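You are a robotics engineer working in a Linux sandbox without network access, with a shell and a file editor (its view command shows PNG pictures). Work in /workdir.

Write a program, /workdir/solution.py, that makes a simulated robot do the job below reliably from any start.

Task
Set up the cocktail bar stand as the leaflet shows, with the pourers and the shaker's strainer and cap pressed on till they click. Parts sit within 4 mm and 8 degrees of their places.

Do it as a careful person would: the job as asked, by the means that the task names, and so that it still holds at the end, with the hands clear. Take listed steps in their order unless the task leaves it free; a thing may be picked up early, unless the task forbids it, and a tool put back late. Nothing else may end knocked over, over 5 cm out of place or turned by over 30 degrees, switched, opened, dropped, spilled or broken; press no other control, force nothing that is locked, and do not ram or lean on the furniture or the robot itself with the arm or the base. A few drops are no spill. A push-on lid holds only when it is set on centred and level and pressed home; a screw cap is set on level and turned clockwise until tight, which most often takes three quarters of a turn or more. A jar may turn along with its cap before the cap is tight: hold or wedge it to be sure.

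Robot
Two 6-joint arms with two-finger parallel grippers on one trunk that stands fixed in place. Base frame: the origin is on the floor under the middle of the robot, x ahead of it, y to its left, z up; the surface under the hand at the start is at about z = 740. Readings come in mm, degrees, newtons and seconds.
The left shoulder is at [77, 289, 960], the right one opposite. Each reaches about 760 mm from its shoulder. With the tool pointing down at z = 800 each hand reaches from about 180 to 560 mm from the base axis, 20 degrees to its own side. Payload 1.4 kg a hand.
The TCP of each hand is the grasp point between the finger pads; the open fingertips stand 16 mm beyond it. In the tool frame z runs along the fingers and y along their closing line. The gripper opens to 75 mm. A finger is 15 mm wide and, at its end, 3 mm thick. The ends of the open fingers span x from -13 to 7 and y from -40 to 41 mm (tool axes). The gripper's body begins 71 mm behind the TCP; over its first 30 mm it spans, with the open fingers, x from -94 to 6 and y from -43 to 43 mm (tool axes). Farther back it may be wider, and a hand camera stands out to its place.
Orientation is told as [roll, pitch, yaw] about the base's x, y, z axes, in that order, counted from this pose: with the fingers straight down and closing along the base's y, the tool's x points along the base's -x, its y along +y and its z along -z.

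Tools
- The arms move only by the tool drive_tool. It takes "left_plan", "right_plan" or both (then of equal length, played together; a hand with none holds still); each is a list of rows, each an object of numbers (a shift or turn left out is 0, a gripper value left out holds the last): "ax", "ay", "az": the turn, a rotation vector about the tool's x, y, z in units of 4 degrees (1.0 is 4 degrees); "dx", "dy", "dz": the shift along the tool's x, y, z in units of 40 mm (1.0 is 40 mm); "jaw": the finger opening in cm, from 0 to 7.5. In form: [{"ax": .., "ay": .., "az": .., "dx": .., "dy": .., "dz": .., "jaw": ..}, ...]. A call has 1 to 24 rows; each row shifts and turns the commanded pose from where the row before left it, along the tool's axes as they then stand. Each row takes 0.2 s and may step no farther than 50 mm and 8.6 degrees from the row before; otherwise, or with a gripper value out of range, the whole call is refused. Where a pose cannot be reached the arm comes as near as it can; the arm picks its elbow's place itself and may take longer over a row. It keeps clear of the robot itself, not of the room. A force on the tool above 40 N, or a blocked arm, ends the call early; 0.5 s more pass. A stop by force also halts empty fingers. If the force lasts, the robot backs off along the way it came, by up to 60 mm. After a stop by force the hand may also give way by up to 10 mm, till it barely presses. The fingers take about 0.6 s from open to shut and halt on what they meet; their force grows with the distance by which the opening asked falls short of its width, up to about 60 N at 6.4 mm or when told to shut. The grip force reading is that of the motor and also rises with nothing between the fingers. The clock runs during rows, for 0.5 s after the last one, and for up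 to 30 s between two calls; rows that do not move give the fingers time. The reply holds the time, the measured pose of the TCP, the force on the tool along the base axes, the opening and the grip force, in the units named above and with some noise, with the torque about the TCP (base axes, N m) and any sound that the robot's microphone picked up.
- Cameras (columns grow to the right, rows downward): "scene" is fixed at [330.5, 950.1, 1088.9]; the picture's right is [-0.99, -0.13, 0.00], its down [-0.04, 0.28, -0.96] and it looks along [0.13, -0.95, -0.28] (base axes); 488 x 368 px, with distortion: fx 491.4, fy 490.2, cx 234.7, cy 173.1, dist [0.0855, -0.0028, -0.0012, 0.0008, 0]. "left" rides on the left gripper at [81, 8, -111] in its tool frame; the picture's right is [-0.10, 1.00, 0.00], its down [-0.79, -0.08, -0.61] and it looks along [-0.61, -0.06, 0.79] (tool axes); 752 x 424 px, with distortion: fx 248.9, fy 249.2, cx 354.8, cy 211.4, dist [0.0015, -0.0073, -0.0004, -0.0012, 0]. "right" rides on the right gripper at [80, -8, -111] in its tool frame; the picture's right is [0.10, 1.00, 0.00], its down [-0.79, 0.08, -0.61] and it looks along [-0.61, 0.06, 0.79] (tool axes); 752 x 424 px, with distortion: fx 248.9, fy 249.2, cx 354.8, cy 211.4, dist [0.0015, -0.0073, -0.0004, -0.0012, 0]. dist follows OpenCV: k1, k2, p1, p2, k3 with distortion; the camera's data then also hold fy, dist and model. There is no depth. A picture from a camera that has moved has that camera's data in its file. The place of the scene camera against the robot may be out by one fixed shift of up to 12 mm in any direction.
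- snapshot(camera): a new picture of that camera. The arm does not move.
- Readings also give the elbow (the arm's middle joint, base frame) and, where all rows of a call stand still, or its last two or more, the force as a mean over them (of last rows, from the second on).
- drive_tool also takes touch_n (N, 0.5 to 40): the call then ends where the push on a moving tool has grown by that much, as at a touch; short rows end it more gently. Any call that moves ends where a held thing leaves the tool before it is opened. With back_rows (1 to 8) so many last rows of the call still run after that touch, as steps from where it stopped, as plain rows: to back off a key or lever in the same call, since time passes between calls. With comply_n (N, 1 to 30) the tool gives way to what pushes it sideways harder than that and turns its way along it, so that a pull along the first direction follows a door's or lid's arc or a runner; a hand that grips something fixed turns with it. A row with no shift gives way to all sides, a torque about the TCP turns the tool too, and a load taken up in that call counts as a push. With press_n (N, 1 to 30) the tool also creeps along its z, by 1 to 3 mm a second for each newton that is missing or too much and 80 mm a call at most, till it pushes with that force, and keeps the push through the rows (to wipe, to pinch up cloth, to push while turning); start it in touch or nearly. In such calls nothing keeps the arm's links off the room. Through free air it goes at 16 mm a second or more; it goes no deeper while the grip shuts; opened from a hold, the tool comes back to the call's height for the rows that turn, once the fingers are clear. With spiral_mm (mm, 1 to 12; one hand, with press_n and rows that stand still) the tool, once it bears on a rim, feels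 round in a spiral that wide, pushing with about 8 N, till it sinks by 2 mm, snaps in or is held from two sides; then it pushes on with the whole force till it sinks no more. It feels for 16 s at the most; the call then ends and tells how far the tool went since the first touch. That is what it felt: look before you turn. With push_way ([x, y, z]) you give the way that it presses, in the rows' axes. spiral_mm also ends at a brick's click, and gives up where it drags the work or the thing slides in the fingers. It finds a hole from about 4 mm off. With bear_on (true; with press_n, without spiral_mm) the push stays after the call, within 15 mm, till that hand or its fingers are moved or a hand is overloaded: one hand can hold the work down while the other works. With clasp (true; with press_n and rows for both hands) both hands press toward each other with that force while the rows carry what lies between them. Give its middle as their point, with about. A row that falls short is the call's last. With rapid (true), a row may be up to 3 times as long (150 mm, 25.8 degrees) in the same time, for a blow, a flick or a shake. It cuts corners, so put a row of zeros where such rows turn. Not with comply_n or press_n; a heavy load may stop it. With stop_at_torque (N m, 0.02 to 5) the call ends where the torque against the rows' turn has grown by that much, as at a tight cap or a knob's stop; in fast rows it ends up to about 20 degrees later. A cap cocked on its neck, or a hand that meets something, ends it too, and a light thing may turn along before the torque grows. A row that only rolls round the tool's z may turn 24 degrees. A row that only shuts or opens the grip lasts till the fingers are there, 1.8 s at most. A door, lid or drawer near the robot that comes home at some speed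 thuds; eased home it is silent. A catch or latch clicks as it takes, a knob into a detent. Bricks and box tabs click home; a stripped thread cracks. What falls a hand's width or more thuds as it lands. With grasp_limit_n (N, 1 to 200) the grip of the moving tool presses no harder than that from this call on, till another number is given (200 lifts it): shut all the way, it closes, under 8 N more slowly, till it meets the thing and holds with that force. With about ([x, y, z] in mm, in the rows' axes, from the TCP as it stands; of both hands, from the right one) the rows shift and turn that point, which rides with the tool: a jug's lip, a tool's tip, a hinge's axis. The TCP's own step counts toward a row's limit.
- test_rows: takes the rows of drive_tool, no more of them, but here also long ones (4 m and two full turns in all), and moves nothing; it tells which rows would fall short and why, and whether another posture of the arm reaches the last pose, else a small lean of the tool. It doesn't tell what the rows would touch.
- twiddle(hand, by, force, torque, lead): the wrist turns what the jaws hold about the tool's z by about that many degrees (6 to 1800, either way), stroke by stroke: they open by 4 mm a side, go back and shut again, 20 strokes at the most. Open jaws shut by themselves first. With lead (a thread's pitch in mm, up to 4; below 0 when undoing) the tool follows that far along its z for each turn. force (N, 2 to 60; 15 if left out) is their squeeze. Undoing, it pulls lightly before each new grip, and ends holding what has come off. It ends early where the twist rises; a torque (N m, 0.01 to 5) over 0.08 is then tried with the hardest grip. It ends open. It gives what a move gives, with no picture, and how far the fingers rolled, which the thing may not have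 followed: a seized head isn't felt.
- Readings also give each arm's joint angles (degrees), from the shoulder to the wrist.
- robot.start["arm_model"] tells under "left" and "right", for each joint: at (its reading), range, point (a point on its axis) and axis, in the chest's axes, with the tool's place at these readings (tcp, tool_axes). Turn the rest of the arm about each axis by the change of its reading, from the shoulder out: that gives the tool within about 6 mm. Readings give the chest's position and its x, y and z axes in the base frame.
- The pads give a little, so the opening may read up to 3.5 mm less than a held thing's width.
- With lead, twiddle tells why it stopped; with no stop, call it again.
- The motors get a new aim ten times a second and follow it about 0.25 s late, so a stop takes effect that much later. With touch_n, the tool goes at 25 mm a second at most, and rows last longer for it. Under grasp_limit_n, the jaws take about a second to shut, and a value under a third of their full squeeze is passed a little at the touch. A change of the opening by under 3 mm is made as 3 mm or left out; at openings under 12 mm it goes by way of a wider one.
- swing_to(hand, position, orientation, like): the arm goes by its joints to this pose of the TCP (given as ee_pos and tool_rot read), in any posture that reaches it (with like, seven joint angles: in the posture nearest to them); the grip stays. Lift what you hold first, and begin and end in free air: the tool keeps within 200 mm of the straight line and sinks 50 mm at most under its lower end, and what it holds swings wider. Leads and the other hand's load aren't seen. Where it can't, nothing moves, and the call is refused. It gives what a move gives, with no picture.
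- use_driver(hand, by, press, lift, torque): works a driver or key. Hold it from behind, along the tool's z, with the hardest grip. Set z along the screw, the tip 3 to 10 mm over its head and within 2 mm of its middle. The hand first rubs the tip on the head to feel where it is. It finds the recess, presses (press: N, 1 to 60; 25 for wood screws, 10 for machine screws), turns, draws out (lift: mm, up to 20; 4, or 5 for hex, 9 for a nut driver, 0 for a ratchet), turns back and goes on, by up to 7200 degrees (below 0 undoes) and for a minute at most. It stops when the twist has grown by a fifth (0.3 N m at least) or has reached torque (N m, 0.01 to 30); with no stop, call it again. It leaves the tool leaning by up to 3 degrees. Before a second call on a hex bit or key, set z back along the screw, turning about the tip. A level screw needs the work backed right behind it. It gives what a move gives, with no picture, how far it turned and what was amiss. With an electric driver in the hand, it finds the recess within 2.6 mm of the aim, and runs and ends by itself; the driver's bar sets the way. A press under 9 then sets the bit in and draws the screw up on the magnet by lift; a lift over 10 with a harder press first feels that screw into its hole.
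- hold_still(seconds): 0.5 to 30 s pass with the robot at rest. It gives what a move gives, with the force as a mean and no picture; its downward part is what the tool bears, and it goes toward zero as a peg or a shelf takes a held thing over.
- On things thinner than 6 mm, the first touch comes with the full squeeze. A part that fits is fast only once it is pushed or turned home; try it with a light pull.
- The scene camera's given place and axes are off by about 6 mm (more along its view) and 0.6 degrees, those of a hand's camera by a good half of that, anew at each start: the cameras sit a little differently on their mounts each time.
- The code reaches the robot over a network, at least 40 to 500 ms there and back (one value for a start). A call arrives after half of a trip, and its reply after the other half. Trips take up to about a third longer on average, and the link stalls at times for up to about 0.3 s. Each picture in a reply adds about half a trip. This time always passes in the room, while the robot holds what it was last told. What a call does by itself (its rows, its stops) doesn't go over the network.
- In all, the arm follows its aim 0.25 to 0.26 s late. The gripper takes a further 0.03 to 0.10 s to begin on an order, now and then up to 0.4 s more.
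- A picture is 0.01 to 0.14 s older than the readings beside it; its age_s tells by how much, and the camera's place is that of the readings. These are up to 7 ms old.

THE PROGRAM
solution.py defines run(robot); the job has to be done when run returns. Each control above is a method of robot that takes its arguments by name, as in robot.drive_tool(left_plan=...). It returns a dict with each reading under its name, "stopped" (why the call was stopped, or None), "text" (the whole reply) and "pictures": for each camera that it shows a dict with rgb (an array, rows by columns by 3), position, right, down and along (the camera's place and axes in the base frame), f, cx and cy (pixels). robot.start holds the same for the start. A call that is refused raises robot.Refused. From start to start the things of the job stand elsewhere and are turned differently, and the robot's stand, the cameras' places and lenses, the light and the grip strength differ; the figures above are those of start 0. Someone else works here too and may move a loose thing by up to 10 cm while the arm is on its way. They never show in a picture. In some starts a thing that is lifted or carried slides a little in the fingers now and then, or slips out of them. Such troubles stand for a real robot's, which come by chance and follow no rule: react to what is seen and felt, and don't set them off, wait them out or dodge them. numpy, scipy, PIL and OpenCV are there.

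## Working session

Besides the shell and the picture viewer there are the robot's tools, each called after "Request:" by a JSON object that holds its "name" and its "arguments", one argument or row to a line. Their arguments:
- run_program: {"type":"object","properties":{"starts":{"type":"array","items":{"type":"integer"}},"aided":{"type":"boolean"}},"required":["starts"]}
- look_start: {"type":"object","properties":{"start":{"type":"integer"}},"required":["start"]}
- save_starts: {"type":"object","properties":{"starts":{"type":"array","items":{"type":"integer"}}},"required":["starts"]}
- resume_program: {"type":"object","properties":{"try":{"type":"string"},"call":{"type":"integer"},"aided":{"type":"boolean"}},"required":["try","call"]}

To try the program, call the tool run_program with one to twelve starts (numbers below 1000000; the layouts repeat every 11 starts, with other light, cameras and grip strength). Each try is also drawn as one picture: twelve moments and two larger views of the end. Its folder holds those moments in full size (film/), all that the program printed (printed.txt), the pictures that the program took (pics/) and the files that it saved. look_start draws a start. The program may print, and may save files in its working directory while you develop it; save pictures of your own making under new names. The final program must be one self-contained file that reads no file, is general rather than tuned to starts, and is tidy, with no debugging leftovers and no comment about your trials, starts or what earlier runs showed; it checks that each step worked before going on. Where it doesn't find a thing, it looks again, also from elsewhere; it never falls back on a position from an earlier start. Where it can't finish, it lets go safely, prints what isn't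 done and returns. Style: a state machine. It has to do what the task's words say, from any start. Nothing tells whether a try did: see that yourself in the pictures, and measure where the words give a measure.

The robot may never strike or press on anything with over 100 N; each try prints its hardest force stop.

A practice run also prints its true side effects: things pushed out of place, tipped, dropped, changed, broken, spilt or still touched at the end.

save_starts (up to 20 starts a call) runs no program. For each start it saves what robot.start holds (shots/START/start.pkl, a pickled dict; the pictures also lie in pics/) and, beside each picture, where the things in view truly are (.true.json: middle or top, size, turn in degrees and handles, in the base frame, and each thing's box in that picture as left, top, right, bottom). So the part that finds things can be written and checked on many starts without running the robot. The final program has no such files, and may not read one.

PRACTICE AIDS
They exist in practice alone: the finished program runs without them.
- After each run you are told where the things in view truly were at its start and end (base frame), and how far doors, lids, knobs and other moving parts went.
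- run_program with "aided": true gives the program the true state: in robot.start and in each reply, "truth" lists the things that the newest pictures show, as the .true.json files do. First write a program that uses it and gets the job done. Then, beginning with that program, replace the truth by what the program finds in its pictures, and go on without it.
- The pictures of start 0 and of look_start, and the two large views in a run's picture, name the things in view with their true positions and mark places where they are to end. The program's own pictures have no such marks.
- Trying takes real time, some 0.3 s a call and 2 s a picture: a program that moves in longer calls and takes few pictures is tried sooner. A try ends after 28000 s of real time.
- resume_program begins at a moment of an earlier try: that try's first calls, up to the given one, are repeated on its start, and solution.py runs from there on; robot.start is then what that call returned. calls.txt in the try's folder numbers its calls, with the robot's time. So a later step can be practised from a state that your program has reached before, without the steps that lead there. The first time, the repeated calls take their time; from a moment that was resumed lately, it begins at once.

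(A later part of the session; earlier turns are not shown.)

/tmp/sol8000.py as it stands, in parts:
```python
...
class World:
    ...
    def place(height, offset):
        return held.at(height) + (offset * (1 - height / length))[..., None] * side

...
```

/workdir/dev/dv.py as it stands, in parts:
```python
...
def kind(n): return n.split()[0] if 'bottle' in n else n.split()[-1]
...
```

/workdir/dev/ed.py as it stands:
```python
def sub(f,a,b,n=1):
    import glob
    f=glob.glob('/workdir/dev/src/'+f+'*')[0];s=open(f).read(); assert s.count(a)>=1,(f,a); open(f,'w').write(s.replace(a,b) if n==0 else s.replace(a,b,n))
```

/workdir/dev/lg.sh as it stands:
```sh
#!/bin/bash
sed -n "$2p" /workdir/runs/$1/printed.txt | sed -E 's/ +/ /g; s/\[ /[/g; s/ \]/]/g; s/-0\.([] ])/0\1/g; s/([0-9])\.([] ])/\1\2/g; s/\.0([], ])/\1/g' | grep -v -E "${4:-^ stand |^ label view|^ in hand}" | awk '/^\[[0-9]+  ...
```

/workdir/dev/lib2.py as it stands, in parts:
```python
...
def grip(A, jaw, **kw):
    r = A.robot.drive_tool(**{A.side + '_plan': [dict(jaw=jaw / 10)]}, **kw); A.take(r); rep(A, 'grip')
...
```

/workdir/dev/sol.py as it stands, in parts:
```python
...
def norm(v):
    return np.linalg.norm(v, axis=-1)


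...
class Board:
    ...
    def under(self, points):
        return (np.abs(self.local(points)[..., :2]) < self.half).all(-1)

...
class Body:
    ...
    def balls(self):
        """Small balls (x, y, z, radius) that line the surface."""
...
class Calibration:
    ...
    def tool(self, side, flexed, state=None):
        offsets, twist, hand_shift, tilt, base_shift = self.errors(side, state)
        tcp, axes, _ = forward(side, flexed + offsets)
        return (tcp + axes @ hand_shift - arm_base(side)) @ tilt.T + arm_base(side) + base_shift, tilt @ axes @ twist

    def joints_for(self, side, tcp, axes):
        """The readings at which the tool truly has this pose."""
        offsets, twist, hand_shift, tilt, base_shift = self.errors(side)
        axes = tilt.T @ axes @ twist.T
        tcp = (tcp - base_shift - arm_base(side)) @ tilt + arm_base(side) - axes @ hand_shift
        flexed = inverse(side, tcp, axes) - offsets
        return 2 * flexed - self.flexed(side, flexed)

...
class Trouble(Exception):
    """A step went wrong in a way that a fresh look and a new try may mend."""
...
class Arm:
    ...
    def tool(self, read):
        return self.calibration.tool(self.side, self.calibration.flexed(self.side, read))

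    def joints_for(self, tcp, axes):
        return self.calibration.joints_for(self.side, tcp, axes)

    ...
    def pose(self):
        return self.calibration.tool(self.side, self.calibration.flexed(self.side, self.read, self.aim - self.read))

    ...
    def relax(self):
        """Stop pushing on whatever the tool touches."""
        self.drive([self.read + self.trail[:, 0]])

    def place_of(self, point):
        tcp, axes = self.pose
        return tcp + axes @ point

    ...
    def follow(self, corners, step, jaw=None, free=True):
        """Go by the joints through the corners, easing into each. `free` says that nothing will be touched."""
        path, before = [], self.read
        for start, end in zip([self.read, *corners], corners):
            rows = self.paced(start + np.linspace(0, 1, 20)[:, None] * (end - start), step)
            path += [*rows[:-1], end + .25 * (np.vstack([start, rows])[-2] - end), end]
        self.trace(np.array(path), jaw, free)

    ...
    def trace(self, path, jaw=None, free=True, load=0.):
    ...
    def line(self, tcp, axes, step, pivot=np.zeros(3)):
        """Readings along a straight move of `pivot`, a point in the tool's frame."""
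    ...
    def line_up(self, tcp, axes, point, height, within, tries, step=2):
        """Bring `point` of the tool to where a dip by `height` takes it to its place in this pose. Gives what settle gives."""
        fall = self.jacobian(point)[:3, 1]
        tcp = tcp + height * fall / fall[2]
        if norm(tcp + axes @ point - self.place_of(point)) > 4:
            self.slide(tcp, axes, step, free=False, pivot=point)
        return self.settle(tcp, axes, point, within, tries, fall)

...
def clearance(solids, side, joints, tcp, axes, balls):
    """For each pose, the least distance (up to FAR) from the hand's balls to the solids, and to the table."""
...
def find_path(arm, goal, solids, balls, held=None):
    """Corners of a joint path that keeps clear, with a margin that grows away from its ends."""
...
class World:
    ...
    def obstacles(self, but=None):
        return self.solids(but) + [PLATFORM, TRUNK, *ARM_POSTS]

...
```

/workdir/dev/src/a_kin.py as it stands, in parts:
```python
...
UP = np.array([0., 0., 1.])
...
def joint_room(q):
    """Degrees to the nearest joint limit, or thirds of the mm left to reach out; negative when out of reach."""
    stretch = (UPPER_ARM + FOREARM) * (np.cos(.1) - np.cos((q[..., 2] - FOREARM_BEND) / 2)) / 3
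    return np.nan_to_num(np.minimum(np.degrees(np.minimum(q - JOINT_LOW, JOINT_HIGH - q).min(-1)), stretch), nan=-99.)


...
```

```bash
cd /workdir/dev; cat src/b_shapes.py
```

```text
# ---------------------------------------------------------------- the things (mm)

TABLE = 740.


class Board:
    """A wooden block with round holes; its origin is the middle of its top, x to its back."""

    def __init__(self, size, holes, rings=()):
        self.half, self.thickness, self.holes, self.rings = np.array(size[:2]) / 2, size[2], holes, rings
        self.origin, self.axes, self.yaw, self.reach = np.zeros(3), np.eye(3), 0., norm(np.r_[self.half, self.thickness])

    @property
    def middle(self):
        return self.origin

    def put(self, x, y, yaw, floor=TABLE):
        self.origin, self.axes, self.yaw = np.array([x, y, floor + self.thickness]), turn(yaw * UP), yaw
        return self

    def under(self, points):
        return (np.abs(self.local(points)[..., :2]) < self.half).all(-1)

    def local(self, points):
        return (points - self.origin) @ self.axes

    def hole(self, name):
        return self.origin + self.axes @ [*self.holes[name][:2], 0.]

    def distance(self, points):
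        outside = np.abs(self.local(points) + [0, 0, self.thickness / 2]) - [*self.half, self.thickness / 2]
        return norm(np.maximum(outside, 0)) + np.minimum(outside.max(-1), 0)

    def edges(self, eye):
        """Points on the edges that can be seen from `eye`, and the edges' directions."""
        points, ways = [], []
        for u, v, radius in (*self.holes.values(), *self.rings):
            out = heading(np.linspace(0, 2 * np.pi, int(8 + 1.3 * radius), endpoint=False))
            points.append([u, v, 0] + radius * out)
            ways.append(np.cross(UP, out))
        for k, sign in ((0, 1), (0, -1), (1, 1), (1, -1)):
            way = np.eye(3)[1 - k]
            line = sign * self.half[k] * np.eye(3)[k] + np.arange(5 - self.half[1 - k], self.half[1 - k], 10)[:, None] * way
            facing = sign * self.local(eye)[k] > self.half[k] + 20
            for drop in (0, self.thickness)[:1 + facing]:
                points.append(line - drop * UP)
                ways.append(way + 0 * line)
        return self.origin + np.vstack(points) @ self.axes.T, np.vstack(ways) @ self.axes.T


PICK_HOLES = {f'pick {k + 1}': (-39.8, 136.7 - 34.17 * k, 2.25) for k in range(4)}
STAND_SIZE = (150, 320, 30)
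STAND_HOLES = {'orange': (36, 122.8, 20.45), 'green': (36, 58.6, 20.45), 'red': (36, -5.6, 20.45),
               'muddler': (38, -59.8, 12.2), 'tin': (34, -119.8, 24.5), 'jar': (-38, -23.5, 24.5),
               'jigger': (-42, -125.8, 16.6), 'stirrer': (-39.8, -77.9, 3.), **PICK_HOLES}
COLLAR_WIDTH, COLLAR_HEIGHT = 3.15, 2.
STAND_RINGS = [(u, v, radius + COLLAR_WIDTH) for u, v, radius in STAND_HOLES.values() if radius < 5]
RACK_SIZE = (92, 240, 24)
RACK_HOLES = dict(enumerate([(25.5, -80, 12.2), (25.5, -13.5, 3.), (25.5, 95.5, 2.25), (25.5, 48, 2.25), (-26, -56, 2.25),
                             (-26, -100, 2.25), (-26, 95.5, 5.7), (-26, 43.5, 5.7), (-26, -8, 5.7)]))
LEAFLET_SIZE, LEAFLET_LEAN = (300, 420, 20), np.radians(28)

# A finger in tool axes: its back edge (x, z), and its thickness at the front face (z, y).
FINGER_FRONT = 6.
FINGER_BACK = np.array([(-5, 16), (-8.5, 12), (-14, 6), (-19, 0), (-26, -8), (-32.5, -16), (-40, -23), (-85, -71)])
FINGER_THICKNESS = np.array([(16, 2.5), (8, 4), (0, 5.4), (-10, 7.1), (-22, 11.8), (-48, 22.5), (-56, 25), (-71, 25)])


def finger_back(z):
    return np.interp(-z, -FINGER_BACK[:, 1], FINGER_BACK[:, 0])


def finger_thickness(z):
    return np.interp(-z, -FINGER_THICKNESS[:, 0], FINGER_THICKNESS[:, 1])


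def finger_edges(opening):
    """The open fingers' outline as the hand's camera sees it, in tool axes."""
    points, ways = [], []
    for sign in (1, -1):
        gap = opening / 2
        low, high = np.arange(14., -22, -2), np.arange(14., -46, -2)
        lines = [np.c_[finger_back(low), sign * (gap + .05 * np.maximum(-low, 0)), low],
                 np.c_[FINGER_FRONT + 0 * high, sign * (gap + finger_thickness(high)), high]]
        lines += [np.array([[FINGER_FRONT, sign * (gap + y), 16.] for y in np.linspace(.9, 1.6, 8)]),
                  np.array([[x, sign * gap, 16.] for x in (4, 2, 0, -2, -4)])]
        points += lines
        ways += [unit(np.gradient(line, axis=0)) for line in lines]
    return np.vstack(points), np.vstack(ways)


def hand_outline(opening):
    """Convex pieces of the hand (corners in tool axes) that hide the room from its camera."""
    pieces = [np.array([(x, y, z) for x in (8, -94) for y in (-44, 44) for z in (-64, -110)], float)]
    for sign in (1, -1):
        for heights in ((16, 0, -16), (-16, -40, -71)):
            pieces.append(np.array([(x, sign * (opening / 2 + y), z) for z in heights
                                    for x in (FINGER_FRONT, finger_back(z)) for y in (0, finger_thickness(z))]))
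        pieces.append(np.array([(x, sign * (opening / 2 + y), z) for x in (8, -40) for y in (-36, 27) for z in (-56, -71)]))
    return pieces


def behind_hand(opening, eye, points, margin=.6):
    """Which of the points the hand hides from `eye`, all in tool axes."""
    hidden = np.zeros(len(points), bool)
    for piece in hand_outline(opening):
        faces = ConvexHull(piece).equations
        start, end = faces[:, :3] @ eye + faces[:, 3] - margin, points @ faces[:, :3].T + faces[:, 3] - margin
        crossing = start / (start - end + 1e-9)
        enter, leave = np.where(start > 0, crossing, 0).max(1), np.where(end > 0, crossing, 1).min(1)
        hidden |= (enter < leave) & ~((start > 0) & (end > 0)).any(1)
    return hidden


def hand_balls(*openings):
    """Balls (x, y, z, radius) in tool axes that fill the fingers at each opening, the gripper's body and the camera."""
    balls, faces = [], [(sign, opening / 2) for sign in (1, -1) for opening in openings]
    for z in (14.7, 9, 3, -4, -12, -22, -34, -47, -60):
        radius = finger_thickness(z) / 2
        count = int((FINGER_FRONT - finger_back(z)) / max(6, 2 * radius)) + 2
        balls += [(x, sign * (face + radius), z, radius) for sign, face in faces
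                  for x in np.linspace(FINGER_FRONT - radius, finger_back(z) + radius, count)]
    balls += [(-94, sign * (face + 10), -66, 12) for sign, face in faces]
    balls += [(x, y, -82, 17) for x in (-8, -44, -80) for y in (-30, 0, 30)]
    balls += [(-44, 0, z, 32) for z in (-115, -145, -175)] + [(x, 0, -121, 10) for x in range(0, 71, 14)]
    balls += [(88, y, -120.5, 14) for y in (-7, 7)]
    return np.array(balls, float)


def arc(height, radius, half_length, half_width, first, last):
    """Profile points (height, radius) on an ellipse, by angle from its bottom."""
    angles = np.radians(np.linspace(first, last, int(abs(last - first) / 7.5) + 1))
    return list(zip(height - half_length * np.cos(angles), radius + half_width * np.sin(angles)))


class Shape:
    """A turned part: its profile as (height, radius) from the foot up, and the circles that show on it."""

    def __init__(self, profile, rings=()):
        self.profile, self.rings = np.array(profile, float), rings
        self.length, self.radius = self.profile.max(0)
        self.stands = bool(self.profile[0, 1] > 10)
        steps = np.diff(self.profile, axis=0)
        counts = np.ceil(norm(steps) / 2).astype(int)
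        self.samples = np.vstack([start + step * (np.arange(n)[:, None] + .5) / n
                                  for start, step, n in zip(self.profile, steps, counts)])
        self.slopes = np.repeat(unit(steps), counts, axis=0)

    def radius_at(self, height):
        return np.interp(height, *self.profile.T)


class Body:
    """A shape with its foot at `foot`, standing along `axis` and facing `front`."""

    def __init__(self, shape, foot, axis=UP, front=(-1., .01, .01)):
        self.shape, self.foot, self.axis = shape, np.array(foot, float), np.array(axis, float)
        side = unit(np.cross(self.axis, front))
        self.front = np.cross(side, self.axis)
        self.axes = np.column_stack([self.front, side, self.axis])
        self.middle, self.reach = self.at(shape.length / 2), np.hypot(shape.length / 2, shape.radius)
        self.lies = bool(self.axis[2] < .7)

    def at(self, height):
        return self.foot + np.asarray(height, float)[..., None] * self.axis

    def moved(self, rotation=np.eye(3), shift=0., pivot=0.):
        return Body(self.shape, rotation @ (self.foot - pivot) + pivot + shift, rotation @ self.axis, rotation @ self.front)

    def twisted(self, twist, pivot):
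        return self.moved(turn(twist[:3]), twist[3:], pivot)

    def seen_from(self, tcp, axes):
        """The same body, told in a tool's frame."""
        return self.moved(axes.T, -tcp, tcp)

    def carried(self, tcp, axes):
        """A body that is told in a tool's frame, as it is in the room."""
        return self.moved(axes, tcp)

    def balls(self):
        """Small balls (x, y, z, radius) that line the surface."""
        balls = []
        for height in np.linspace(2, self.shape.length - 2, int(self.shape.length / 14) + 2):
            radius = max(self.shape.radius_at(height + np.array([-4, 0, 4])).max() - 2, 0)
            out = heading(np.linspace(0, 2 * np.pi, int(radius / 2.5) + (4 if radius > 1 else 1), endpoint=False))
            balls.append(np.c_[self.at(height) + radius * out @ self.axes.T, 2 + 0 * out[:, 0]])
        return np.vstack(balls)

    def distance(self, points):
        height = (points - self.foot) @ self.axis
        out = norm(points - self.at(height))
        inner = height.clip(0, self.shape.length)
        sideways, endways = out - self.shape.radius_at(inner), np.abs(height - self.shape.length / 2) - self.shape.length / 2
        return np.hypot(sideways.clip(0), endways.clip(0)) + np.maximum(sideways, endways).clip(None, 0)

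    def edges(self, eye):
        """Points on the outline seen from `eye` and on the rings, with the edges' directions."""
        level = (eye - self.foot) @ self.axis
        toward = eye - self.at(level)
        away, toward = norm(toward), unit(toward)
        side = np.cross(self.axis, toward)
        (height, radius), (rise, flare) = self.shape.samples.T, self.shape.slopes.T
        cos = (radius - flare / np.maximum(rise, 1e-6) * (height - level)) / max(away, 1e-6)
        rim = np.abs(cos) < 1
        points, ways = [], []
        for sign in (1, -1):
            out = cos[rim, None] * toward + sign * np.sqrt(1 - cos[rim, None] ** 2) * side
            points.append(self.at(height[rim]) + radius[rim, None] * out)
            ways.append(unit(np.cross(rise[rim, None] * out - flare[rim, None] * self.axis, points[-1] - eye)))
        for height, radius in self.shape.rings:
            angle = np.linspace(0, 2 * np.pi, int(8 + 2.5 * radius), endpoint=False)[:, None]
            out = np.cos(angle) * toward + np.sin(angle) * side
            points.append(self.at(height) + radius * out)
            ways.append(np.cross(self.axis, out))
        points, ways = np.vstack(points), np.vstack(ways)
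        seen = ~hidden_by([self], eye, points, -.25)
        return points[seen], ways[seen]


def hidden_by(solids, eye, points, margin=.7):
    """Which of the points lie behind one of the solids."""
    hidden = np.zeros(len(points), bool)
    way = unit(eye - points)
    for solid in solids:
        middle, reach, limit = solid.middle, solid.reach + 1, -1. if isinstance(solid, Board) else margin
        nearest = dot(middle - points, way)
        near = ~hidden & (nearest > -reach) & (norm(points + nearest[:, None] * way - middle) < reach)
        if near.any():
            first = np.maximum(nearest[near] - reach, 0)[:, None]
            steps = first + (nearest[near, None] + reach - first) * np.linspace(.1, 1, 40) ** 1.5
            hidden[near] = solid.distance(points[near, None] + steps[..., None] * way[near, None]).min(1) < limit
    return hidden


BOTTLE = Shape([(0, 19.8), *arc(54, 0, 23, 19.8, 90, 150), (76, 8.9), (79, 8.7), (87.4, 8.7), (88.4, 9.7), (94, 9.7), (95, 9)],
               [(0, 19.8), (95, 6), (94.3, 9.7)])
LABEL_HEIGHTS, GLASS_HEIGHTS, LABEL_REACH = np.arange(26, 53, 2), (17, 19, 58, 60, 62), np.radians(72)
JAR = Shape([(0, 23.8), (54.3, 23.8), (56.6, 23.2), (66.5, 23.2), (67.5, 22.4)], [(0, 23.8), (56.6, 23.2), (67, 22.4)])
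JIGGER = Shape([(0, 15.6), (20, 16.3), (49.7, 21)], [(0, 15.6), (49.7, 21)])
TIN = Shape([(0, 23.8), (99.6, 27.7)], [(0, 23.8), (99.6, 26.2)])
STRAINER = Shape([(0, 29.9), *arc(11, 10, 19, 19.9, 90, 165), (31, 14), (45, 14)], [(0, 29.9), (31, 14), (45, 14)])
CAP = Shape([(0, 17), (21.8, 17), (24, 15)], [(0, 17), (24, 15)])
POURER = Shape([(0, 4.8), (11.2, 5), (11.3, 9.8), (23, 9.8), (29.5, 3.2), (45, 1.9)],
               [(0, 4.8), (11.2, 5), (11.3, 9.8), (23, 9.8), (45, 1.9)])
MUDDLER = Shape([(0, 12), (25, 12), (50, 8), (80, 7.2), (100, 8.6), (125, 11), (132, 11), (138, 9.5), (142, 6.5)],
                [(0, 12), (142, 6.5)])
STIRRER = Shape([(0, 1), (2, 2.5), (133, 2.5), *arc(141, 0, 8, 8, 22.5, 180)])
PICK = Shape([(0, .2), (6, 1.6), (69.5, 1.6), *arc(80, 0, 10.5, 7, 15, 180)])

# Colours as the two contrasts with the table's colour (see View.contrast), and their spreads.
COLOURS = {'red': (1.2, .27, .4, .25), 'orange': (.75, .65, .22, .22), 'green': (-.85, 0, .35, .3),
           'brass': (.2, .62, .15, .18), 'olive': (-.35, .42, .2, .2), 'walnut': (.45, .36, .14, .14),
           'steel': (-.18, -.26, .09, .14), 'paper': (-.2, -.35, .1, .15), 'pine': (-.04, .16, .06, .08)}


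class Kind:
    """A kind of part: its shape, the heights on it that show its colour, and the score of a sure find."""

    def __init__(self, name, shape, colour, heights, sure, count=1, floor=TABLE, lies=False, rim=0):
        self.name, self.shape, self.colour, self.heights, self.sure = name, shape, colour, heights, sure
        self.count, self.floor, self.lies, self.rim = count, floor, lies, rim

    def resting(self, lying, floor, yaw=0.):
        """The part on a floor, over the origin: upright, or on its side with its top toward the heading `yaw`."""
        if not lying:
            return Body(self.shape, floor * UP)
        height, radius = self.shape.profile.T
        slopes = np.linspace(-.4, .4, 81)
        lifts = (radius + slopes[:, None] * (.45 * self.shape.length - height)).max(1)
        slope = slopes[lifts.argmin()]
        axis = unit(heading(np.float64(yaw)) + slope * UP)
        foot = (floor + lifts.min()) * UP - .45 * self.shape.length * axis
        return Body(self.shape, foot - (foot + np.mean(self.heights) * axis) * [1, 1, 0], axis)


RACK_FLOOR = 744.
KINDS = {kind.name: kind for kind in (
    *(Kind(colour, BOTTLE, colour, (20, 62, 82), .25) for colour in ('orange', 'green', 'red')),
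    Kind('jar', JAR, 'brass', (58, 68), .3),
    Kind('tin', TIN, 'steel', (100,), .25, rim=27),
    Kind('strainer', STRAINER, 'steel', (30, 45), .22, rim=14),
    Kind('jigger', JIGGER, 'steel', (50,), .28, rim=20.5),
    Kind('cap', CAP, 'steel', (24,), .25, rim=14.5),
    Kind('muddler', MUDDLER, 'walnut', (45, 90, 132), .25, floor=RACK_FLOOR),
    Kind('stirrer', STIRRER, 'steel', (141,), .2, floor=RACK_FLOOR),
    Kind('pick', PICK, 'olive', (79,), .14, count=4, floor=RACK_FLOOR),
    Kind('pourer', POURER, 'brass', (18,), .14, count=3, lies=True))}
```

```bash
cd /workdir/dev; cat l.sh; cat use.sh; cat x7.py; cat x13.py; cat harness.py | head -80
```

```text
#!/bin/bash
./lg.sh $1 $2 ${3:-300} "^ stand |^ label view|^ in hand|^ rim|follow stand F${4:+|$4}" | sed -E "s/! call [0-9]+ drive_tool \{'stopped'[^}]*\}//g; s/; the commanded[^|]*//; s/stopped in row [0-9]+ \([a-z]+ hand\)://" | grep -v -E "^[0-9]+ (lift|inspect|withdraw|after_slip|try_again):$"
#!/bin/bash
cd /workdir/dev && python3 build.py && python3 -c "import $1" && printf "import sys\nsys.path.insert(0,'/workdir/dev')\nfrom $1 import run\n# $(date)\n" > ../solution.py
from harness import *
import harness
ONLY=None
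def run(robot,only=None,res=None,cap=2200):
    R=proxy(robot);job=Job(R);state=job.survey
    if res: job,state=resume(R,*res)
    if only:
        for k in STEPS: job.setbacks[k]=0 if any(k.startswith(o) for o in only) else job.PATIENCE
    t0=time.process_time()
    while state and R.n<cap:
        if state.__name__ in('plan','search','recover','finish'): mark(R,job,state)
        else: print(f'[{R.n} {R.clock:.0f}s] {state.__name__}')
        try: state=state()
        except (Trouble,robot.Refused) as e:
            print('TROUBLE',end=' ');state=job.note(e)
        except Exception as e:
            print('CRASH',traceback.format_exc()[-900:]);state=job.note(e)
    import resource;print('cpu',round(time.process_time()-t0),'mem',resource.getrusage(0).ru_maxrss//1000)
    harness.summary(R,job)
"""full job with forced drops"""
from harness import *
import harness,x7,random
ORANGE={0:(461,346),1:(596,350),5:(570,417),7:(357,-38),8:(317,124),9:(453,463),10:(367,387)}
DROPS={7:['jar','pick 1','tin'],10:['orange','cap','pick 2'],9:['green pourer','strainer','jigger'],5:['red','muddler','pick 3'],2:['stirrer','orange pourer','tin'],3:['cap','muddler','jar','pick 4']}
def layout(robot):
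    import json,glob
    T={t['name']:np.array(t['centre']) for t in robot.start['truth'] if 'bottle' in t['name'] or 'jar' in t['name']}
    def d(i):
        U={t['name']:np.array(t['centre']) for t in pickle.load(open('/workdir/dev/lay.pkl','rb'))[i]};return np.mean([norm(T[k]-U[k]) for k in T if k in U])
    return min(range(11),key=d)
def run(robot):
    i=layout(robot);todo=list(DROPS.get(i,[]));print('layout',i,todo)
    go=Job.go_over;trace=Arm.trace;armed=[]
    def go_over(job,cost,spot,spin):
        if job.step.name in todo and np.isfinite(cost): todo.remove(job.step.name);armed.append(job)
        return go(job,cost,spot,spin)
    def tr(arm,path,*a,**k):
        if not armed: return trace(arm,path,*a,**k)
        job=armed.pop();n=max(1,int(len(path)*random.uniform(.1,1)));trace(arm,path[:n],*a,**k)
        print('DROP',job.step.name,job.grip.held.carried(*arm.pose).foot);arm.set_jaw(min(75,job.grip.width+14));arm.drive([arm.aim]*2);arm.set_jaw(0)
        raise Trouble('forced drop')
    Job.go_over=go_over;Arm.trace=tr
    x7.run(robot,cap=2800)
import sys,os,pickle,time,traceback
sys.path.insert(0,'/workdir/dev')
from sol import *
import sol
np.set_printoptions(precision=1,suppress=True,linewidth=170)
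class Proxy:
    def __init__(s,robot): s._r=robot;s.n=0;s.start=robot.start;s.Refused=robot.Refused;s.log=[];s.truth={};s.clock=0;s.note(robot.start)
    def note(s,r):
        s.clock=r.get('clock',s.clock);s.last_truth=r.get('truth') or getattr(s,'last_truth',None)
        if r.get('truth'): s.log.append((s.n,s.clock,[(t['name'],t['centre'],t['tilt'],t['yaw']) for t in r['truth']]))
    def __getattr__(s,k):
        if k.startswith('_'): raise AttributeError(k)
        f=getattr(s._r,k)
        def call(**kw):
            s.n+=1;r=f(**kw);s.note(r)
            if k!='snapshot':
                ex={a:b for a,b in r.items() if b and type(s._r).__name__!='Fake' and not any(w in a for w in ('ee_pos','tool_rot','contact_force','wrist_torque','width','joint angles','elbow','chest','truth','text','stops so far','pictures','clock','allow','gripper_force','mean'))}
                if ex: print('   ! call',s.n,k,ex)
            return r
        return call
class Pk(pickle.Pickler):
    def persistent_id(s,o):
        if isinstance(o,Proxy): return 'robot'
        if isinstance(o,Kind): return 'K'+o.name
        if isinstance(o,Shape): return next(('S'+k.name for k in KINDS.values() if k.shape is o),None)
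def dump(o,name):
    with open(name,'wb') as f: Pk(f).dump(o)
def undump(name,robot=None):
    u=pickle.Unpickler(open(name,'rb'));u.persistent_load=lambda i: robot if i=='robot' else KINDS[i[1:]] if i[0]=='K' else KINDS[i[1:]].shape
    return u.load()
def checkpoint(R,o,tag):
    dump((R.n,o),f'cp_{tag}.pkl');print(f'CHECKPOINT {tag} call {R.n} clock {R.clock}')
def restore(R,run,tag):
    R.n,o=undump(f'/workdir/runs/{run}/cp_{tag}.pkl',R);return o
def keep(view,tag,**extra):
    v=copy.copy(view);v.cache={};v.truth=truth.R.last_truth;v.call=truth.R.n;v.__dict__.update(extra);os.makedirs('views',exist_ok=True);keep.n+=1
    dump(v,f'views/{keep.n:03d}_{tag}.pkl')
keep.n=0
def tkind(n): return n.split()[0] if 'bottle' in n else n.split()[-1]
def truth_of(R,kind,near=None):
    L=[t for t in R.last_truth or [] if tkind(t['name'])==kind]
    if near is not None: L=sorted(L,key=lambda t:norm(np.array(t['centre'])-near))[:1]
    return [(t['centre'],'tilt',t['tilt'],'yaw',t['yaw'],t['foot_top_z']) for t in L]

def ang(R): return np.degrees(turn_of(R))
def perr(arm,tcp,axes,point=np.zeros(3)):
    p,A=arm.pose;return (p+A@point-tcp-axes@point).round(1),ang(A@axes.T).round(1)
def truth(kind,body):
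    L=[t for t in truth.R.last_truth or [] if tkind(t['name'])==kind.name]
    if not L: return ''
    t=min(L,key=lambda t:norm(np.array(t['centre'])-body.middle));return f"T{(np.array(t['centre'])-body.middle).round().astype(int).tolist()} z{t['foot_top_z']} tilt{t['tilt']} yaw{t['yaw']}"
def say(*a): print(*a)
for _k in ('ang','perr','truth','say','keep'): setattr(sol,_k,globals()[_k])
class Pk(Pk):
    def persistent_id(s,o):
        if isinstance(o,Step): return 'T'+o.name
        if isinstance(o,Shape) and not any(k.shape is o for k in KINDS.values()): return None
        return super().persistent_id(o)
def undump(name,robot=None):
    u=pickle.Unpickler(open(name,'rb'));u.persistent_load=lambda i: robot if i=='robot' else KINDS[i[1:]] if i[0]=='K' else STEPS[i[1:]] if i[0]=='T' else KINDS[i[1:]].shape
    return u.load()
def proxy(robot): truth.R=Proxy(robot);return truth.R
def resume(R,run,n):
    R.n,(job,state)=undump(f'/workdir/runs/{run}/cps/{n}.pkl',R);return job,getattr(job,state)
def mark(R,job,state):
    os.makedirs('cps',exist_ok=True);dump((R.n,(job,state.__name__)),f'cps/{R.n}.pkl');print(f'[{R.n} {R.clock:.0f}s] {state.__name__}')

def summary(R,job):
    pickle.dump(R.log,open('truthlog.pkl','wb'))
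    print('setbacks',{k:v for k,v in job.setbacks.items() if v},'calls',R.n,'clock',R.clock)
    print('.'*2400)
import contextlib
@contextlib.contextmanager
def quiet():
    a,b=sol.say,sol.keep;n=[0]
    def k(*x,**y):
        n[0]+=1
        if n[0]<=3: b(*x,**y)
    sol.say,sol.keep=(lambda *x:0),k
    try: yield
```

```bash
cd /workdir/runs/043_start13; ls | head; grep -n -i "stop\|force" calls.txt | head -10; grep -n "N)\| N " printed.txt | head
```

```text
calls.txt
cps
film
film.png
pics
printed.txt
solution.py
truthlog.pkl
views
334:   ! call 452 drive_tool {'stopped': 'stopped in row 2 (left hand): the force on the tool passed its limit at 100 N (the readings are from after the stop); the commanded pose is now the measured one', 'stopped in row 2 (left hand)': 'the force on the tool passed its limit at 100 N (the readings are from after the stop); the commanded pose is now the measured one'}
335:TROUBLE green pourer: stopped in row 2 (left hand): the force on the tool passed its limit at 100 N (the readings are from after the stop); the commanded pose is now the measured one
```

```bash
cd /workdir/runs/043_start13; sed -n 318,345p printed.txt | cut -c1-260; sed -n 440,458p calls.txt | cut -c1-420
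```

```text
[424 1051s] plan
green pourer cost 33.4 right axis [ 1.   0.  -0.1] at [363.7  22.1 747.1]
[424 1051s] approach
    sight [1.4 1.4 0.2] [ 0.1 -0.4 -0.9] 0.56 T[-3, -1, 3] z[737.0, 763.0] tilt90 yaw104.0
[426 1085s] grasp
  at grip [-20.7 -10.7  51.1] [-1.6  4.5  0.7]
TROUBLE green pourer: the hand did not get down to the part
[430 1096s] recover
[433 1100s] make_sure
  make sure 1.13 [-2.1 -2.   0.5] T[-1, 1, 2] z[737.0, 763.0] tilt90 yaw104.0
[442 1120s] choose
[442 1120s] plan
green pourer cost 30.1 left axis [ 1. -0. -0.] at [362.9  21.4 747.8]
[442 1120s] approach
    sight [ 0.9 -1.  -0. ] [ 0.  -0.2  1.3] 0.49 T[-2, 2, 2] z[737.0, 763.0] tilt90 yaw104.0
[446 1162s] grasp
   ! call 452 drive_tool {'stopped': 'stopped in row 2 (left hand): the force on the tool passed its limit at 100 N (the readings are from after the stop); the commanded pose is now the measured one', 'stopped in row 2 (left hand)': 'the force on the tool pass
TROUBLE green pourer: stopped in row 2 (left hand): the force on the tool passed its limit at 100 N (the readings are from after the stop); the commanded pose is now the measured one
[453 1179s] recover
[456 1183s] make_sure
  make sure 0 [0. 0. 0.] T[-65, 5, 2] z[737.0, 763.0] tilt90 yaw106.0
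TROUBLE green pourer: the part is lost
[463 1202s] recover
[463 1202s] choose
[463 1202s] search
  candidate pourer [300.4  23.2 749.8] [-1.  -0.3  0. ] 1.2 T[-1, 2, 0] z[737.0, 763.0] tilt90 yaw106.0
  confirmed 1.28 [299.6  23.9 750.2] [-1.  -0.3  0. ] T[-1, 1, 0] z[737.0, 763.0] tilt90 yaw106.0
[484 1258s] choose
440 1119.0 s drive_tool
441 1120.1 s drive_tool
442 1120.5 s snapshot
443 1155.7 s drive_tool
444 1161.5 s drive_tool
445 1162.5 s drive_tool
446 1162.9 s snapshot
447 1166.5 s drive_tool
448 1169.6 s drive_tool
449 1171.9 s drive_tool
450 1174.2 s drive_tool
451 1176.5 s drive_tool
452 1177.7 s drive_tool
453 1178.8 s swing_to
454 1179.9 s drive_tool
455 1181.0 s drive_tool
456 1183.3 s drive_tool
457 1187.7 s drive_tool
458 1188.0 s snapshot
```

```bash
cd /workdir/runs; python3 - <<'E'
import glob,re,numpy as np
rows=[]
for f in sorted(glob.glob('04[03]_*/printed.txt')):
    cur=[]
    for l in open(f):
        m=re.match(r'\s+press (\d+) \[(.*?)\]',l)
        if m: cur.append((int(m[1]),np.array(m[2].split(),float)))
        elif cur and not l.startswith('   !'):
            rows.append((f[:12],cur[-1][0],max(np.linalg.norm(p[:2]) for _,p in cur),max(np.linalg.norm(p-cur[0][1]) for _,p in cur),cur[-1][1][2]));cur=[]
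print(len(rows))
for k in (1,2,3,4): print(np.percentile([r[k] for r in rows],[0,10,50,90,97,100]).round(1))
for r in sorted(rows,key=lambda r:-r[2])[:6]: print(r)
E
grep -h "at grip" 04[03]_*/printed.txt | python3 -c "
import sys,re,numpy as np
a=np.array([re.findall(r'\[(.*?)\]',l)[0].split() for l in sys.stdin],float);print(len(a),np.percentile(np.linalg.norm(a,axis=1),[50,90,97,99]))"
```

```text
54
[ 8.  8. 16. 20. 20. 24.]
[ 0.8  1.4  2.8  6.   7.9 17. ]
[ 0.   0.   1.9  5.3  6.4 14.3]
[-9.1 -4.5 -1.3 -0.2  0.9  1. ]
('040_start1/p', 24, np.float64(17.00735135169495), np.float64(14.322709240922265), np.float64(-9.1))
('040_start16/', 16, np.float64(8.287339742040265), np.float64(5.86770824087224), np.float64(-4.9))
('040_start21/', 12, np.float64(7.668767828015137), np.float64(3.2264531609803355), np.float64(-3.8))
('040_start18/', 20, np.float64(7.227724399837061), np.float64(4.760252094164763), np.float64(-5.9))
('040_start16/', 16, np.float64(7.212489168102786), np.float64(6.157921727336261), np.float64(-4.1))
('040_start9/p', 16, np.float64(6.0), np.float64(4.608687448721165), np.float64(-3.2))
374 [ 2.00124922  4.61854932  9.77668423 48.14127341]
```

```bash
cd /workdir/dev; cat ed.py mock.py | head -120
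```

```text
def sub(f,a,b,n=1):
    import glob
    f=glob.glob('/workdir/dev/src/'+f+'*')[0];s=open(f).read(); assert s.count(a)>=1,(f,a); open(f,'w').write(s.replace(a,b) if n==0 else s.replace(a,b,n))
"""smoke test: perfect arm, fake vision"""
from harness import *
import harness,x7,random
class Fake:
    class Refused(Exception): pass
    def __init__(s,i):
        s.start=pickle.load(open(f'/workdir/shots/{i}/start.pkl','rb'));s.job=None;s.w={k:75. for k in SIGN};s.clock=0;s.fail=0
    def bind(s,job): s.job=job;s.q={a.side:a.aim.copy() for a in job.world.arms};s.arm={a.side:a for a in job.world.arms}
    def reply(s,**k):
        r=dict(stopped=None,text='',clock=s.clock,**k)
        for side,q in s.q.items():
            p,A,_=forward(side,q);m=-SIGN[side];d=np.degrees(q)
            r.update({f'{side}_ee_pos':p.tolist(),f'{side}_tool_rot':Rotation.from_matrix(A@FINGERS_DOWN).as_euler('xyz',True).tolist(),f'{side}_width':s.w[side],f'{side}_contact_force':[0,0,0],f'{side}_joint angles':[m*d[0],d[1],0,d[2],d[3],90-m*d[4],m*d[5]]})
        return r
    def swing_to(s,**k): return s.reply()
    def drive_tool(s,**k):
        side='left' if 'left_plan' in k else 'right';p,A,_=forward(side,s.q[side]);j=s.job
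        for r in k[side+'_plan']:
            assert np.isfinite(list(r.values())).all()
            p=p+A@[40*r['dx'],40*r['dy'],40*r['dz']];A=A@turn(np.radians([4*r['ax'],4*r['ay'],4*r['az']]));s.clock+=.2
            if 'jaw' in r: s.w[side]=r['jaw']*10 if r['jaw'] else j.grip.width-1
        q=inverse(side,p,A);assert np.isfinite(q).all();s.q[side]=q
        r=s.reply(heard='snap' if random.random()<.2 else None)
        if random.random()<s.fail:
            r['stopped']='fake';s.arm[side].trail[:,0]=0
            if random.random()<.5: s.w[side]=0;r=s.reply();r['stopped']='slip'
        return r
    def snapshot(s,camera):
        pic=dict(s.start['pictures'][camera]);p,A,_=forward(camera,s.q[camera]);t,M=s.job.world.calibration.told_mount[camera];B=A@M
        pic.update(position=p+A@t,right=B[:,0],down=B[:,1],along=B[:,2]);return dict(pictures={camera:pic})
def rebuild(R,run_,n):
    old,_=resume(R,run_,n);job=Job(R);w=job.world=old.world
    for b in [p.body for p in w.parts]+w.fixtures[3:]:
        if not hasattr(b.shape,'stands'): b.shape.__init__(b.shape.profile)
    w.parts=[Part(p.kind,Body(p.kind.shape,p.body.foot,p.body.axis,p.body.front)) for p in w.parts]
    w.strayed=set();w.stand.yaw=w.calibration.state[2];job.to_fetch=[p for p in w.parts if p.kind.shape is POURER][:1]
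    w.fixtures[3:]=[Body(b.shape,b.foot) for b in w.fixtures[3:]]
    return job
if __name__=='__main__':
    run_,n,i=sys.argv[1],sys.argv[2],int(sys.argv[3]);F=Fake(i);R=proxy(F);job=rebuild(R,run_,n);state=job.choose;F.bind(job);F.fail=float(sys.argv[4])
    for a in job.world.arms: a.rows=0;a.loading=lambda f,p:0*a.read;a.read=a.aim.copy();a.trail[:]=[0,.003];a.learn_friction=lambda *a:0
    sol.keep=lambda *a,**k:0
    if len(sys.argv)<6: sol.say=lambda *a:0
    ss=sol.sight
    def sight(v,k,b,*a):
        _,sp,_=ss(v,k,b,*a);return b,sp,.5*(random.random()>F.fail*3)
    sol.sight=sight
    rh=sol.refit_held;sol.refit_held=lambda w,p,h,v,*a:(rh(w,p,h,v,*a) and h)
    rt=sol.refit_tip;sol.refit_tip=lambda a,h,v:(rt(a,h,v) and h)
    fp=sol.find_place;sol.find_place=lambda w,p,s,h,v:fp(w,p,s,h,v) and s.body
    sl=sol.sight_label;sol.sight_label=lambda w,p:sl(w,p) and p.body.moved(turn(random.choice([0,0,.1])*UP),0,p.body.foot)
    def find_parts(views,postures,area,solids):
        x,y=np.mean(area,1);p=random.choice(postures[:2])
        if x>400: x,y=330,-330
        return [(1.,p.kind,random.choice(p.bodies).moved(shift=[x+dx,y+dy,0])) for dx,dy in RNG.normal(0,40,(4,2))]
    sol.find_parts=find_parts
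    L=[]
    while state:
        L.append(state.__name__)
        if state.__name__=='choose': print(job.step and job.step.name,R.n,' '.join(L));L=[]
        try: state=state()
        except Trouble as e: state=job.note(e)
```

```bash
cd /workdir/runs; grep -n -B12 -A4 "press 24" 040_start1/printed.txt | cut -c1-200 | head -40; grep -h "at grip" 04[03]_*/printed.txt | python3 -c "
import sys,re,numpy as np
for l in sys.stdin:
    a=np.array(re.findall(r'\[(.*?)\]',l)[0].split(),float)
    if np.linalg.norm(a)>6: print(l.strip())"
```

```text
530-  regrip cost 3.4 right axis [-0.4 -0.  -0.9]
531-[612 1148s] approach
532-    sight [-2.8 -1.  -0.3] [-0.   0.1 -0. ] 0.28 
533-[615 1151s] grasp
534-  at grip [ 1.9 -0.6 -0.2] [-0.2 -0.4 -0.1]
535-  closed 0.0 0
536-[620 1157s] press
537-  press 8 [-4.7 -0.5 -1.8] 7
538-  press 12 [-7.1 -1.2 -3.7] 11
539-  press 16 [-8.4 -1.1 -4.7] 15
540-  press 20 [-11.   -1.2  -5.9] 20
541-   ! call 625 drive_tool {'heard': 'snap'}
542:  press 24 [-16.6  -3.7  -9.1] 24
543-[625 1163s] release
544-[628 1167s] inspect
545-    sight [-4.5 -1.9 -0.2] [-0.   0.1  0. ] 0.25 
546-[629 1167s] choose
at grip [-5.3  1.5 -3.4] [ 0.6  1.4 -0.1]
at grip [ 7.  -1.4  6.9] [-0.2 -1.4 -0.5]
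at grip [ 0.4  1.7 -7.2] [-0.1  0.4  0.1]
at grip [ 9.8 13.  54.7] [ 1.7 -2.7 -0.5]
at grip [10.5 -0.  53.7] [ 0.2 -2.7 -0.1]
at grip [7.9 2.7 4. ] [ 0.6 -2.7 -0.1]
at grip [-3.8 -0.2 23. ] [0.3 1.2 0.3]
at grip [5.1 1.  3.3] [-0.  -0.8 -0.3]
at grip [-1.2  0.2 -6.5] [0.2 0.7 0.2]
at grip [ 4.9 -0.2  4. ] [ 0.2 -1.1  0.6]
at grip [-3.7  5.6 64.4] [2.7 1.2 0.4]
at grip [-20.7 -10.7  51.1] [-1.6  4.5  0.7]
at grip [ 5.6  1.7 23.4] [ 0.2 -1.5  0.3]
at grip [ 9.4 -4.9 20.7] [-1.2 -2.5  0. ]
at grip [ 4.3 -2.1 19.3] [ 0.5 -2.1  0.6]
at grip [ 4.5 -2.8  5.5] [-0.3 -1.3  0.1]
at grip [ 4.2  1.2 45.5] [ 5.3 -6.9 -2.9]
at grip [4.1 1.4 8.9] [ 0.2 -0.8 -0.4]
at grip [ 5.8 -2.4  0.7] [-0.8 -1.1 -0.6]
at grip [-6.3  1.  -5. ] [0.1 1.5 0.2]
at grip [-3.5  0.9 -4.8] [0.6 0.6 0.5]
at grip [-4.6  1.7 -3.6] [ 0.6  1.3 -0. ]
at grip [-7.4 13.2 12.8] [ 1.4  2.2 -0.2]
at grip [5.  0.8 4. ] [-0.1 -1.2 -0.4]
```

```bash
cd /workdir/dev; cp -r src src_bak6; cat > e7.py <<'E'
from ed import sub
sub('f','''class Arm:
''','''class Blocked(OutOfReach):
    """The hand has met something that was not known to be there."""


class Arm:
''')
sub('f','''    def lift(self, height, step=8):
''','''    def feel_down(self, tcp, axes):
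        """Go down to a pose in short stretches, so that the hand never comes to lean hard on something unforeseen."""
        path = self.line(tcp, axes, 5)
        for stretch in np.array_split(path, (len(path) + 3) // 4):
            self.trace(stretch, free=False)
            lag = self.tool(self.read)[0] - self.tool(stretch[-1])[0]
            say('    lag', lag)  #dbg
            if lag[2] > 7 and norm(lag) > 12:
                self.relax()
                self.lift(15, 5)
                raise Blocked('the hand has met something')

    def lift(self, height, step=8):
''')
sub('i','''        arm.follow(find_path(arm, arm.joints_for(tcp, axes), self.obstacles(part), balls, held), 40 if held is None else 24, jaw)
''','''        rise = self.safe_rise(arm, tcp, axes, balls)
        corners = find_path(arm, arm.joints_for(tcp + rise * UP, axes), self.obstacles(part), balls, held)
        arm.follow(corners, 40 if held is None else 24, jaw)
        if rise:
            arm.feel_down(tcp, axes)

    def safe_rise(self, arm, tcp, axes, balls):
        """How far over a pose the hand is clear of any part that may have been put there meanwhile, as far as the arm reaches."""
        if self.stand.under(tcp) or norm((tcp - arm.pose[0])[:2]) < 40:
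            return 0
        rises = np.arange(0, max(TABLE + TIN.length + 16 - (tcp + balls[:, :3] @ axes.T)[:, 2].min(), 1), 8)
        room = joint_room(arm.joints_for(tcp + rises[:, None] * UP, np.array([axes] * len(rises))))
        return rises[np.minimum.accumulate(room) > min(room[0], 3) - .5].max(initial=0)
''')
sub('l','''        arm.line_up(tcp, axes, PADS, 3, (1.2, 1.2, 2.5, .025, .025, .04), 5, 6)
''','''        if arm.pose[0][2] > tcp[2] + 30:
            arm.feel_down(tcp + 18 * UP, axes)
        arm.line_up(tcp, axes, PADS, 3, (1.2, 1.2, 2.5, .025, .025, .04), 5, 6)
''')
sub('l',"raise Trouble('the hand did not get down to the part')","raise Blocked('the hand did not get down to the part')")
sub('l','''        for force in range(8, 33, 4):
''','''        places = []
        for force in range(8, 33, 4):
''')
sub('l','''                return self.release
        raise Trouble('the part did not click')
''','''                return self.release
            places.append(arm.place_of(self.grip.held.foot))
            if norm(places[-1] - places[0]) > 9:
                raise Trouble('the fingers slide on the part')
        raise Trouble('the part did not click')
''')
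sub('l','''            return self.report
        if self.step:
''','''            return self.report
        if isinstance(trouble, Blocked):
            self.doubted = self.world.could_be_at(self.world.active.pose[0], self.part)
        if self.step:
''')
sub('i','''    def search(self, kind, near):
''','''    def could_be_at(self, place, but):
        """The loose parts that may have been moved from the table to this place."""
        return [part for part in self.parts if part is not but and not part.seat and part.kind.floor == TABLE
                and not part.body.lies and norm((part.body.middle - place)[:2]) < 170]

    def search(self, kind, near):
''')
E
./py e7.py; cat py; grep -n "def joint_room" -A8 src/a_kin.py
```

```text
#!/bin/bash
PYTHONPATH=/workdir/dev:$PYTHONPATH exec python3 "$@"
108:def joint_room(q):
109-    """Degrees to the nearest joint limit, or thirds of the mm left to reach out; negative when out of reach."""
110-    stretch = (UPPER_ARM + FOREARM) * (np.cos(.1) - np.cos((q[..., 2] - FOREARM_BEND) / 2)) / 3
111-    return np.nan_to_num(np.minimum(np.degrees(np.minimum(q - JOINT_LOW, JOINT_HIGH - q).min(-1)), stretch), nan=-99.)
112-
113-
114-def gravity_torque(side, q):
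115-    """Rough torque of the arm's own weight on each joint, N m."""
116-    tcp, axes, links = forward(side, q[..., None, :] + 1e-4 * np.eye(7, 6))
```

```bash
cd /workdir/dev; cat > e8.py <<'E'
from ed import sub
sub('i','''        room = joint_room(arm.joints_for(tcp + rises[:, None] * UP, np.array([axes] * len(rises))))
''','''        tcp, axes = tcp + rises[:, None] * UP, np.array([axes] * len(rises))
        joints = arm.joints_for(tcp, axes)
        room = np.minimum(joint_room(joints), clearance(solids, arm.side, joints, tcp, axes, balls)[0])
''')
sub('i','''        rise = self.safe_rise(arm, tcp, axes, balls)
        corners = find_path(arm, arm.joints_for(tcp + rise * UP, axes), self.obstacles(part), balls, held)
''','''        solids = self.obstacles(part)
        rise = self.safe_rise(arm, tcp, axes, solids, balls)
        corners = find_path(arm, arm.joints_for(tcp + rise * UP, axes), solids, balls, held)
''')
sub('i','def safe_rise(self, arm, tcp, axes, balls)','def safe_rise(self, arm, tcp, axes, solids, balls)')
sub('l','''            self.doubted = self.world.could_be_at(self.world.active.pose[0], self.part)
''','''            self.doubted += [part for part in self.world.could_be_at(self.world.active.pose[0]) if part not in (self.part, *self.doubted)]
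''')
sub('i','def could_be_at(self, place, but)','def could_be_at(self, place)')
sub('i','if part is not but and not part.seat and part.kind.floor == TABLE\n                and not','if not part.seat and part.kind.floor == TABLE\n                and not')
E
./py e8.py; cd ../runs; grep -n "confirmed" 043_*/printed.txt | grep -v "pourer\|\[ *-\?0\. \+-\?0\. \+1\. *\]\|\[0\. 0\. 1\.\]" | cut -c1-190 | head -40
```

```text
043_start13/printed.txt:204:  confirmed 1.28 [364.1  20.9 749.1] [-1.  -0.2 -0. ] T[-2, 1, 1] z[737.0, 763.0] tilt90 yaw104.0
043_start13/printed.txt:344:  confirmed 1.28 [299.6  23.9 750.2] [-1.  -0.3  0. ] T[-1, 1, 0] z[737.0, 763.0] tilt90 yaw106.0
043_start13/printed.txt:487:  confirmed 1.16 [ 455.7 -542.8  750. ] [-0.7  0.7 -0. ] T[0, 0, 0] z[736.0, 764.0] tilt90 yaw-133.0
043_start13/printed.txt:586:  confirmed 0.75 [ 562.  -132.3  795. ] [-0.7 -0.7 -0. ] T[-5, -2, 2] z[758.0, 836.0] tilt87 yaw141.0
043_start13/printed.txt:716:  confirmed 1.13 [305.5  76.1 761.6] [ 0.2 -1.  -0. ] T[-4, 0, 1] z[731.0, 796.0] tilt90 yaw-166.0
043_start13/printed.txt:765:  confirmed 0.88 [ 509.1 -348.7  770.4] [-0.9  0.2 -0.3] T[-4, 1, -1] z[737.0, 802.0] tilt108 yaw-102.0
043_start14/printed.txt:22:  confirmed 1.2 [ 624.4 -447.5  747.8] [-0.6 -0.8  0. ] T[-5, 5, 2] z[740.0, 760.0] tilt90 yaw-124.0
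043_start14/printed.txt:571:  confirmed 0 [ 554.3 -171.5  757. ] [ 0.5 -0.9  0. ] 
043_start14/printed.txt:573:  confirmed 0.62 [496.9  26.3 789.8] [-0. -1.  0.] 
043_start14/printed.txt:623:  confirmed 0.53 [522.8 143.5 752.3] [ 0.3 -0.9  0.1] 
043_start14/printed.txt:728:  confirmed 1.09 [308.7 -75.1 760. ] [-0.7 -0.7 -0. ] T[-7, 2, 3] z[732.0, 794.0] tilt91 yaw-41.0
043_start14/printed.txt:834:  confirmed 1.02 [490.2 -70.2 778.3] [ 1.  -0.1 -0. ] T[-14, 8, 6] z[767.0, 800.0] tilt90 yaw-91.0
043_start14/printed.txt:1060:  confirmed 0 [434.1 127.6 774.6] [0.2 1.  0.1] T[-23, 9, 16] z[746.0, 837.0] tilt2 yaw-90.0
043_start14/printed.txt:1062:  confirmed 0.69 [407.8  18.4 773.5] [-0.1 -1.   0.1] T[4, 53, 17] z[745.0, 837.0] tilt3 yaw-60.0
043_start14/printed.txt:1064:  confirmed 0.63 [400.6 -58.  774.4] [0.  1.  0.1] T[11, 129, 17] z[745.0, 837.0] tilt3 yaw-60.0
043_start14/printed.txt:1086:  confirmed 1.22 [430.1 -83.9 774.9] [0.9 0.4 0.1] T[-9, 1, 2] z[764.0, 790.0] tilt86 yaw-60.0
043_start20/printed.txt:247:  confirmed 0.0 [575.4 -46.9 780. ] [-0.8  0.6 -0. ] T[33, -4, -30] z[740.0, 760.0] tilt90 yaw121.0
043_start20/printed.txt:249:  confirmed 0 [450.   29.7 779.8] [0. 1. 0.] T[158, -81, -30] z[740.0, 760.0] tilt90 yaw121.0
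043_start20/printed.txt:251:  confirmed 0 [455.  211.7 779.8] [0. 1. 0.] T[80, 10, 81] z[838.0, 883.0] tilt0 yaw-108.0
043_start20/printed.txt:253:  confirmed 0 [ 585.2 -175.9  773.8] [0.5 0.9 0. ] T[23, 125, -24] z[740.0, 760.0] tilt90 yaw121.0
043_start20/printed.txt:255:  confirmed 0 [449.8 224.9 779.8] [-0.3 -1.   0. ] T[85, -3, 81] z[838.0, 883.0] tilt0 yaw-108.0
043_start20/printed.txt:257:  confirmed 1.48 [645.6 411.8 745.6] [-1.  -0.1  0. ] T[2, -5, 4] z[737.0, 763.0] tilt90 yaw95.0
043_start20/printed.txt:363:  confirmed 1.3 [697.9 -28.4 749.2] [ 1.   0.1 -0. ] T[3, -3, 1] z[739.0, 761.0] tilt90 yaw-83.0
043_start20/printed.txt:504:  confirmed 0 [648.9  54.9 766.8] [ 0.9  0.  -0.4] T[37, 176, -5] z[715.0, 810.0] tilt117 yaw156.0
043_start20/printed.txt:506:  confirmed 0 [666.7 133.9 766.8] [ 0.8 -0.5 -0.4] T[19, 97, -5] z[715.0, 810.0] tilt117 yaw156.0
043_start20/printed.txt:508:  confirmed 0.53 [689.4 245.9 761.4] [ 0.9  0.1 -0.4] T[-3, -15, 1] z[715.0, 810.0] tilt117 yaw156.0
043_start27/printed.txt:130:  confirmed 1.86 [666.1 146.  757.6] [-0.2 -1.   0. ] T[6, 8, 1] z[731.0, 786.0] tilt92 yaw172.0
043_start27/printed.txt:300:  confirmed 1.32 [434.1 -63.2 748.6] [ 0.7 -0.7 -0. ] T[8, 7, 1] z[739.0, 761.0] tilt90 yaw-135.0
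043_start27/printed.txt:823:  confirmed 1.29 [423.9 209.3 773.9] [0.7 0.7 0.1] T[7, 6, 1] z[760.0, 790.0] tilt83 yaw-53.0
043_start29/printed.txt:19:  confirmed 1.36 [ 459.8 -413.2  747.9] [-0.3  0.9 -0. ] T[3, -2, 2] z[740.0, 760.0] tilt90 yaw110.0
043_start29/printed.txt:25:  confirmed 1.08 [ 657.9 -375.9  749.1] [ 0.8  0.6 -0. ] T[-1, -2, 1] z[740.0, 760.0] tilt90 yaw39.0
043_start29/printed.txt:501:  confirmed 0.65 [824.2 -82.5 765. ] [-1.  0.  0.] T[-216, 142, 1] z[725.0, 806.0] tilt88 yaw7.0
043_start29/printed.txt:503:  confirmed 0.31 [612.2 125.2 768.3] [ 0.1 -1.  -0.1] T[-4, -66, -2] z[725.0, 806.0] tilt88 yaw7.0
043_start29/printed.txt:505:  confirmed 0.62 [598.1  57.4 770.1] [-0.  1. -0.] T[10, 2, -4] z[725.0, 806.0] tilt88 yaw7.0
043_start29/printed.txt:748:  confirmed 1.89 [395.8 199.5 745.4] [-0.5 -0.8  0.1] T[4, -2, 0] z[732.0, 758.0] tilt86 yaw-30.0
043_start32/printed.txt:23:  confirmed 1.04 [651.3 -16.5 749. ] [ 1.  0. -0.] T[0, 0, 1] z[740.0, 760.0] tilt90 yaw2.0
043_start32/printed.txt:49:  confirmed 1.38 [320.4 327.3 756.6] [0.5 0.9 0.1] T[-15, -24, 2] z[731.0, 786.0] tilt92 yaw-34.0
043_start32/printed.txt:1259:  confirmed 1.63 [425.6 191.6 746.2] [-0.2 -1.   0.1] T[3, 0, -1] z[733.0, 757.0] tilt86 yaw-12.0
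```

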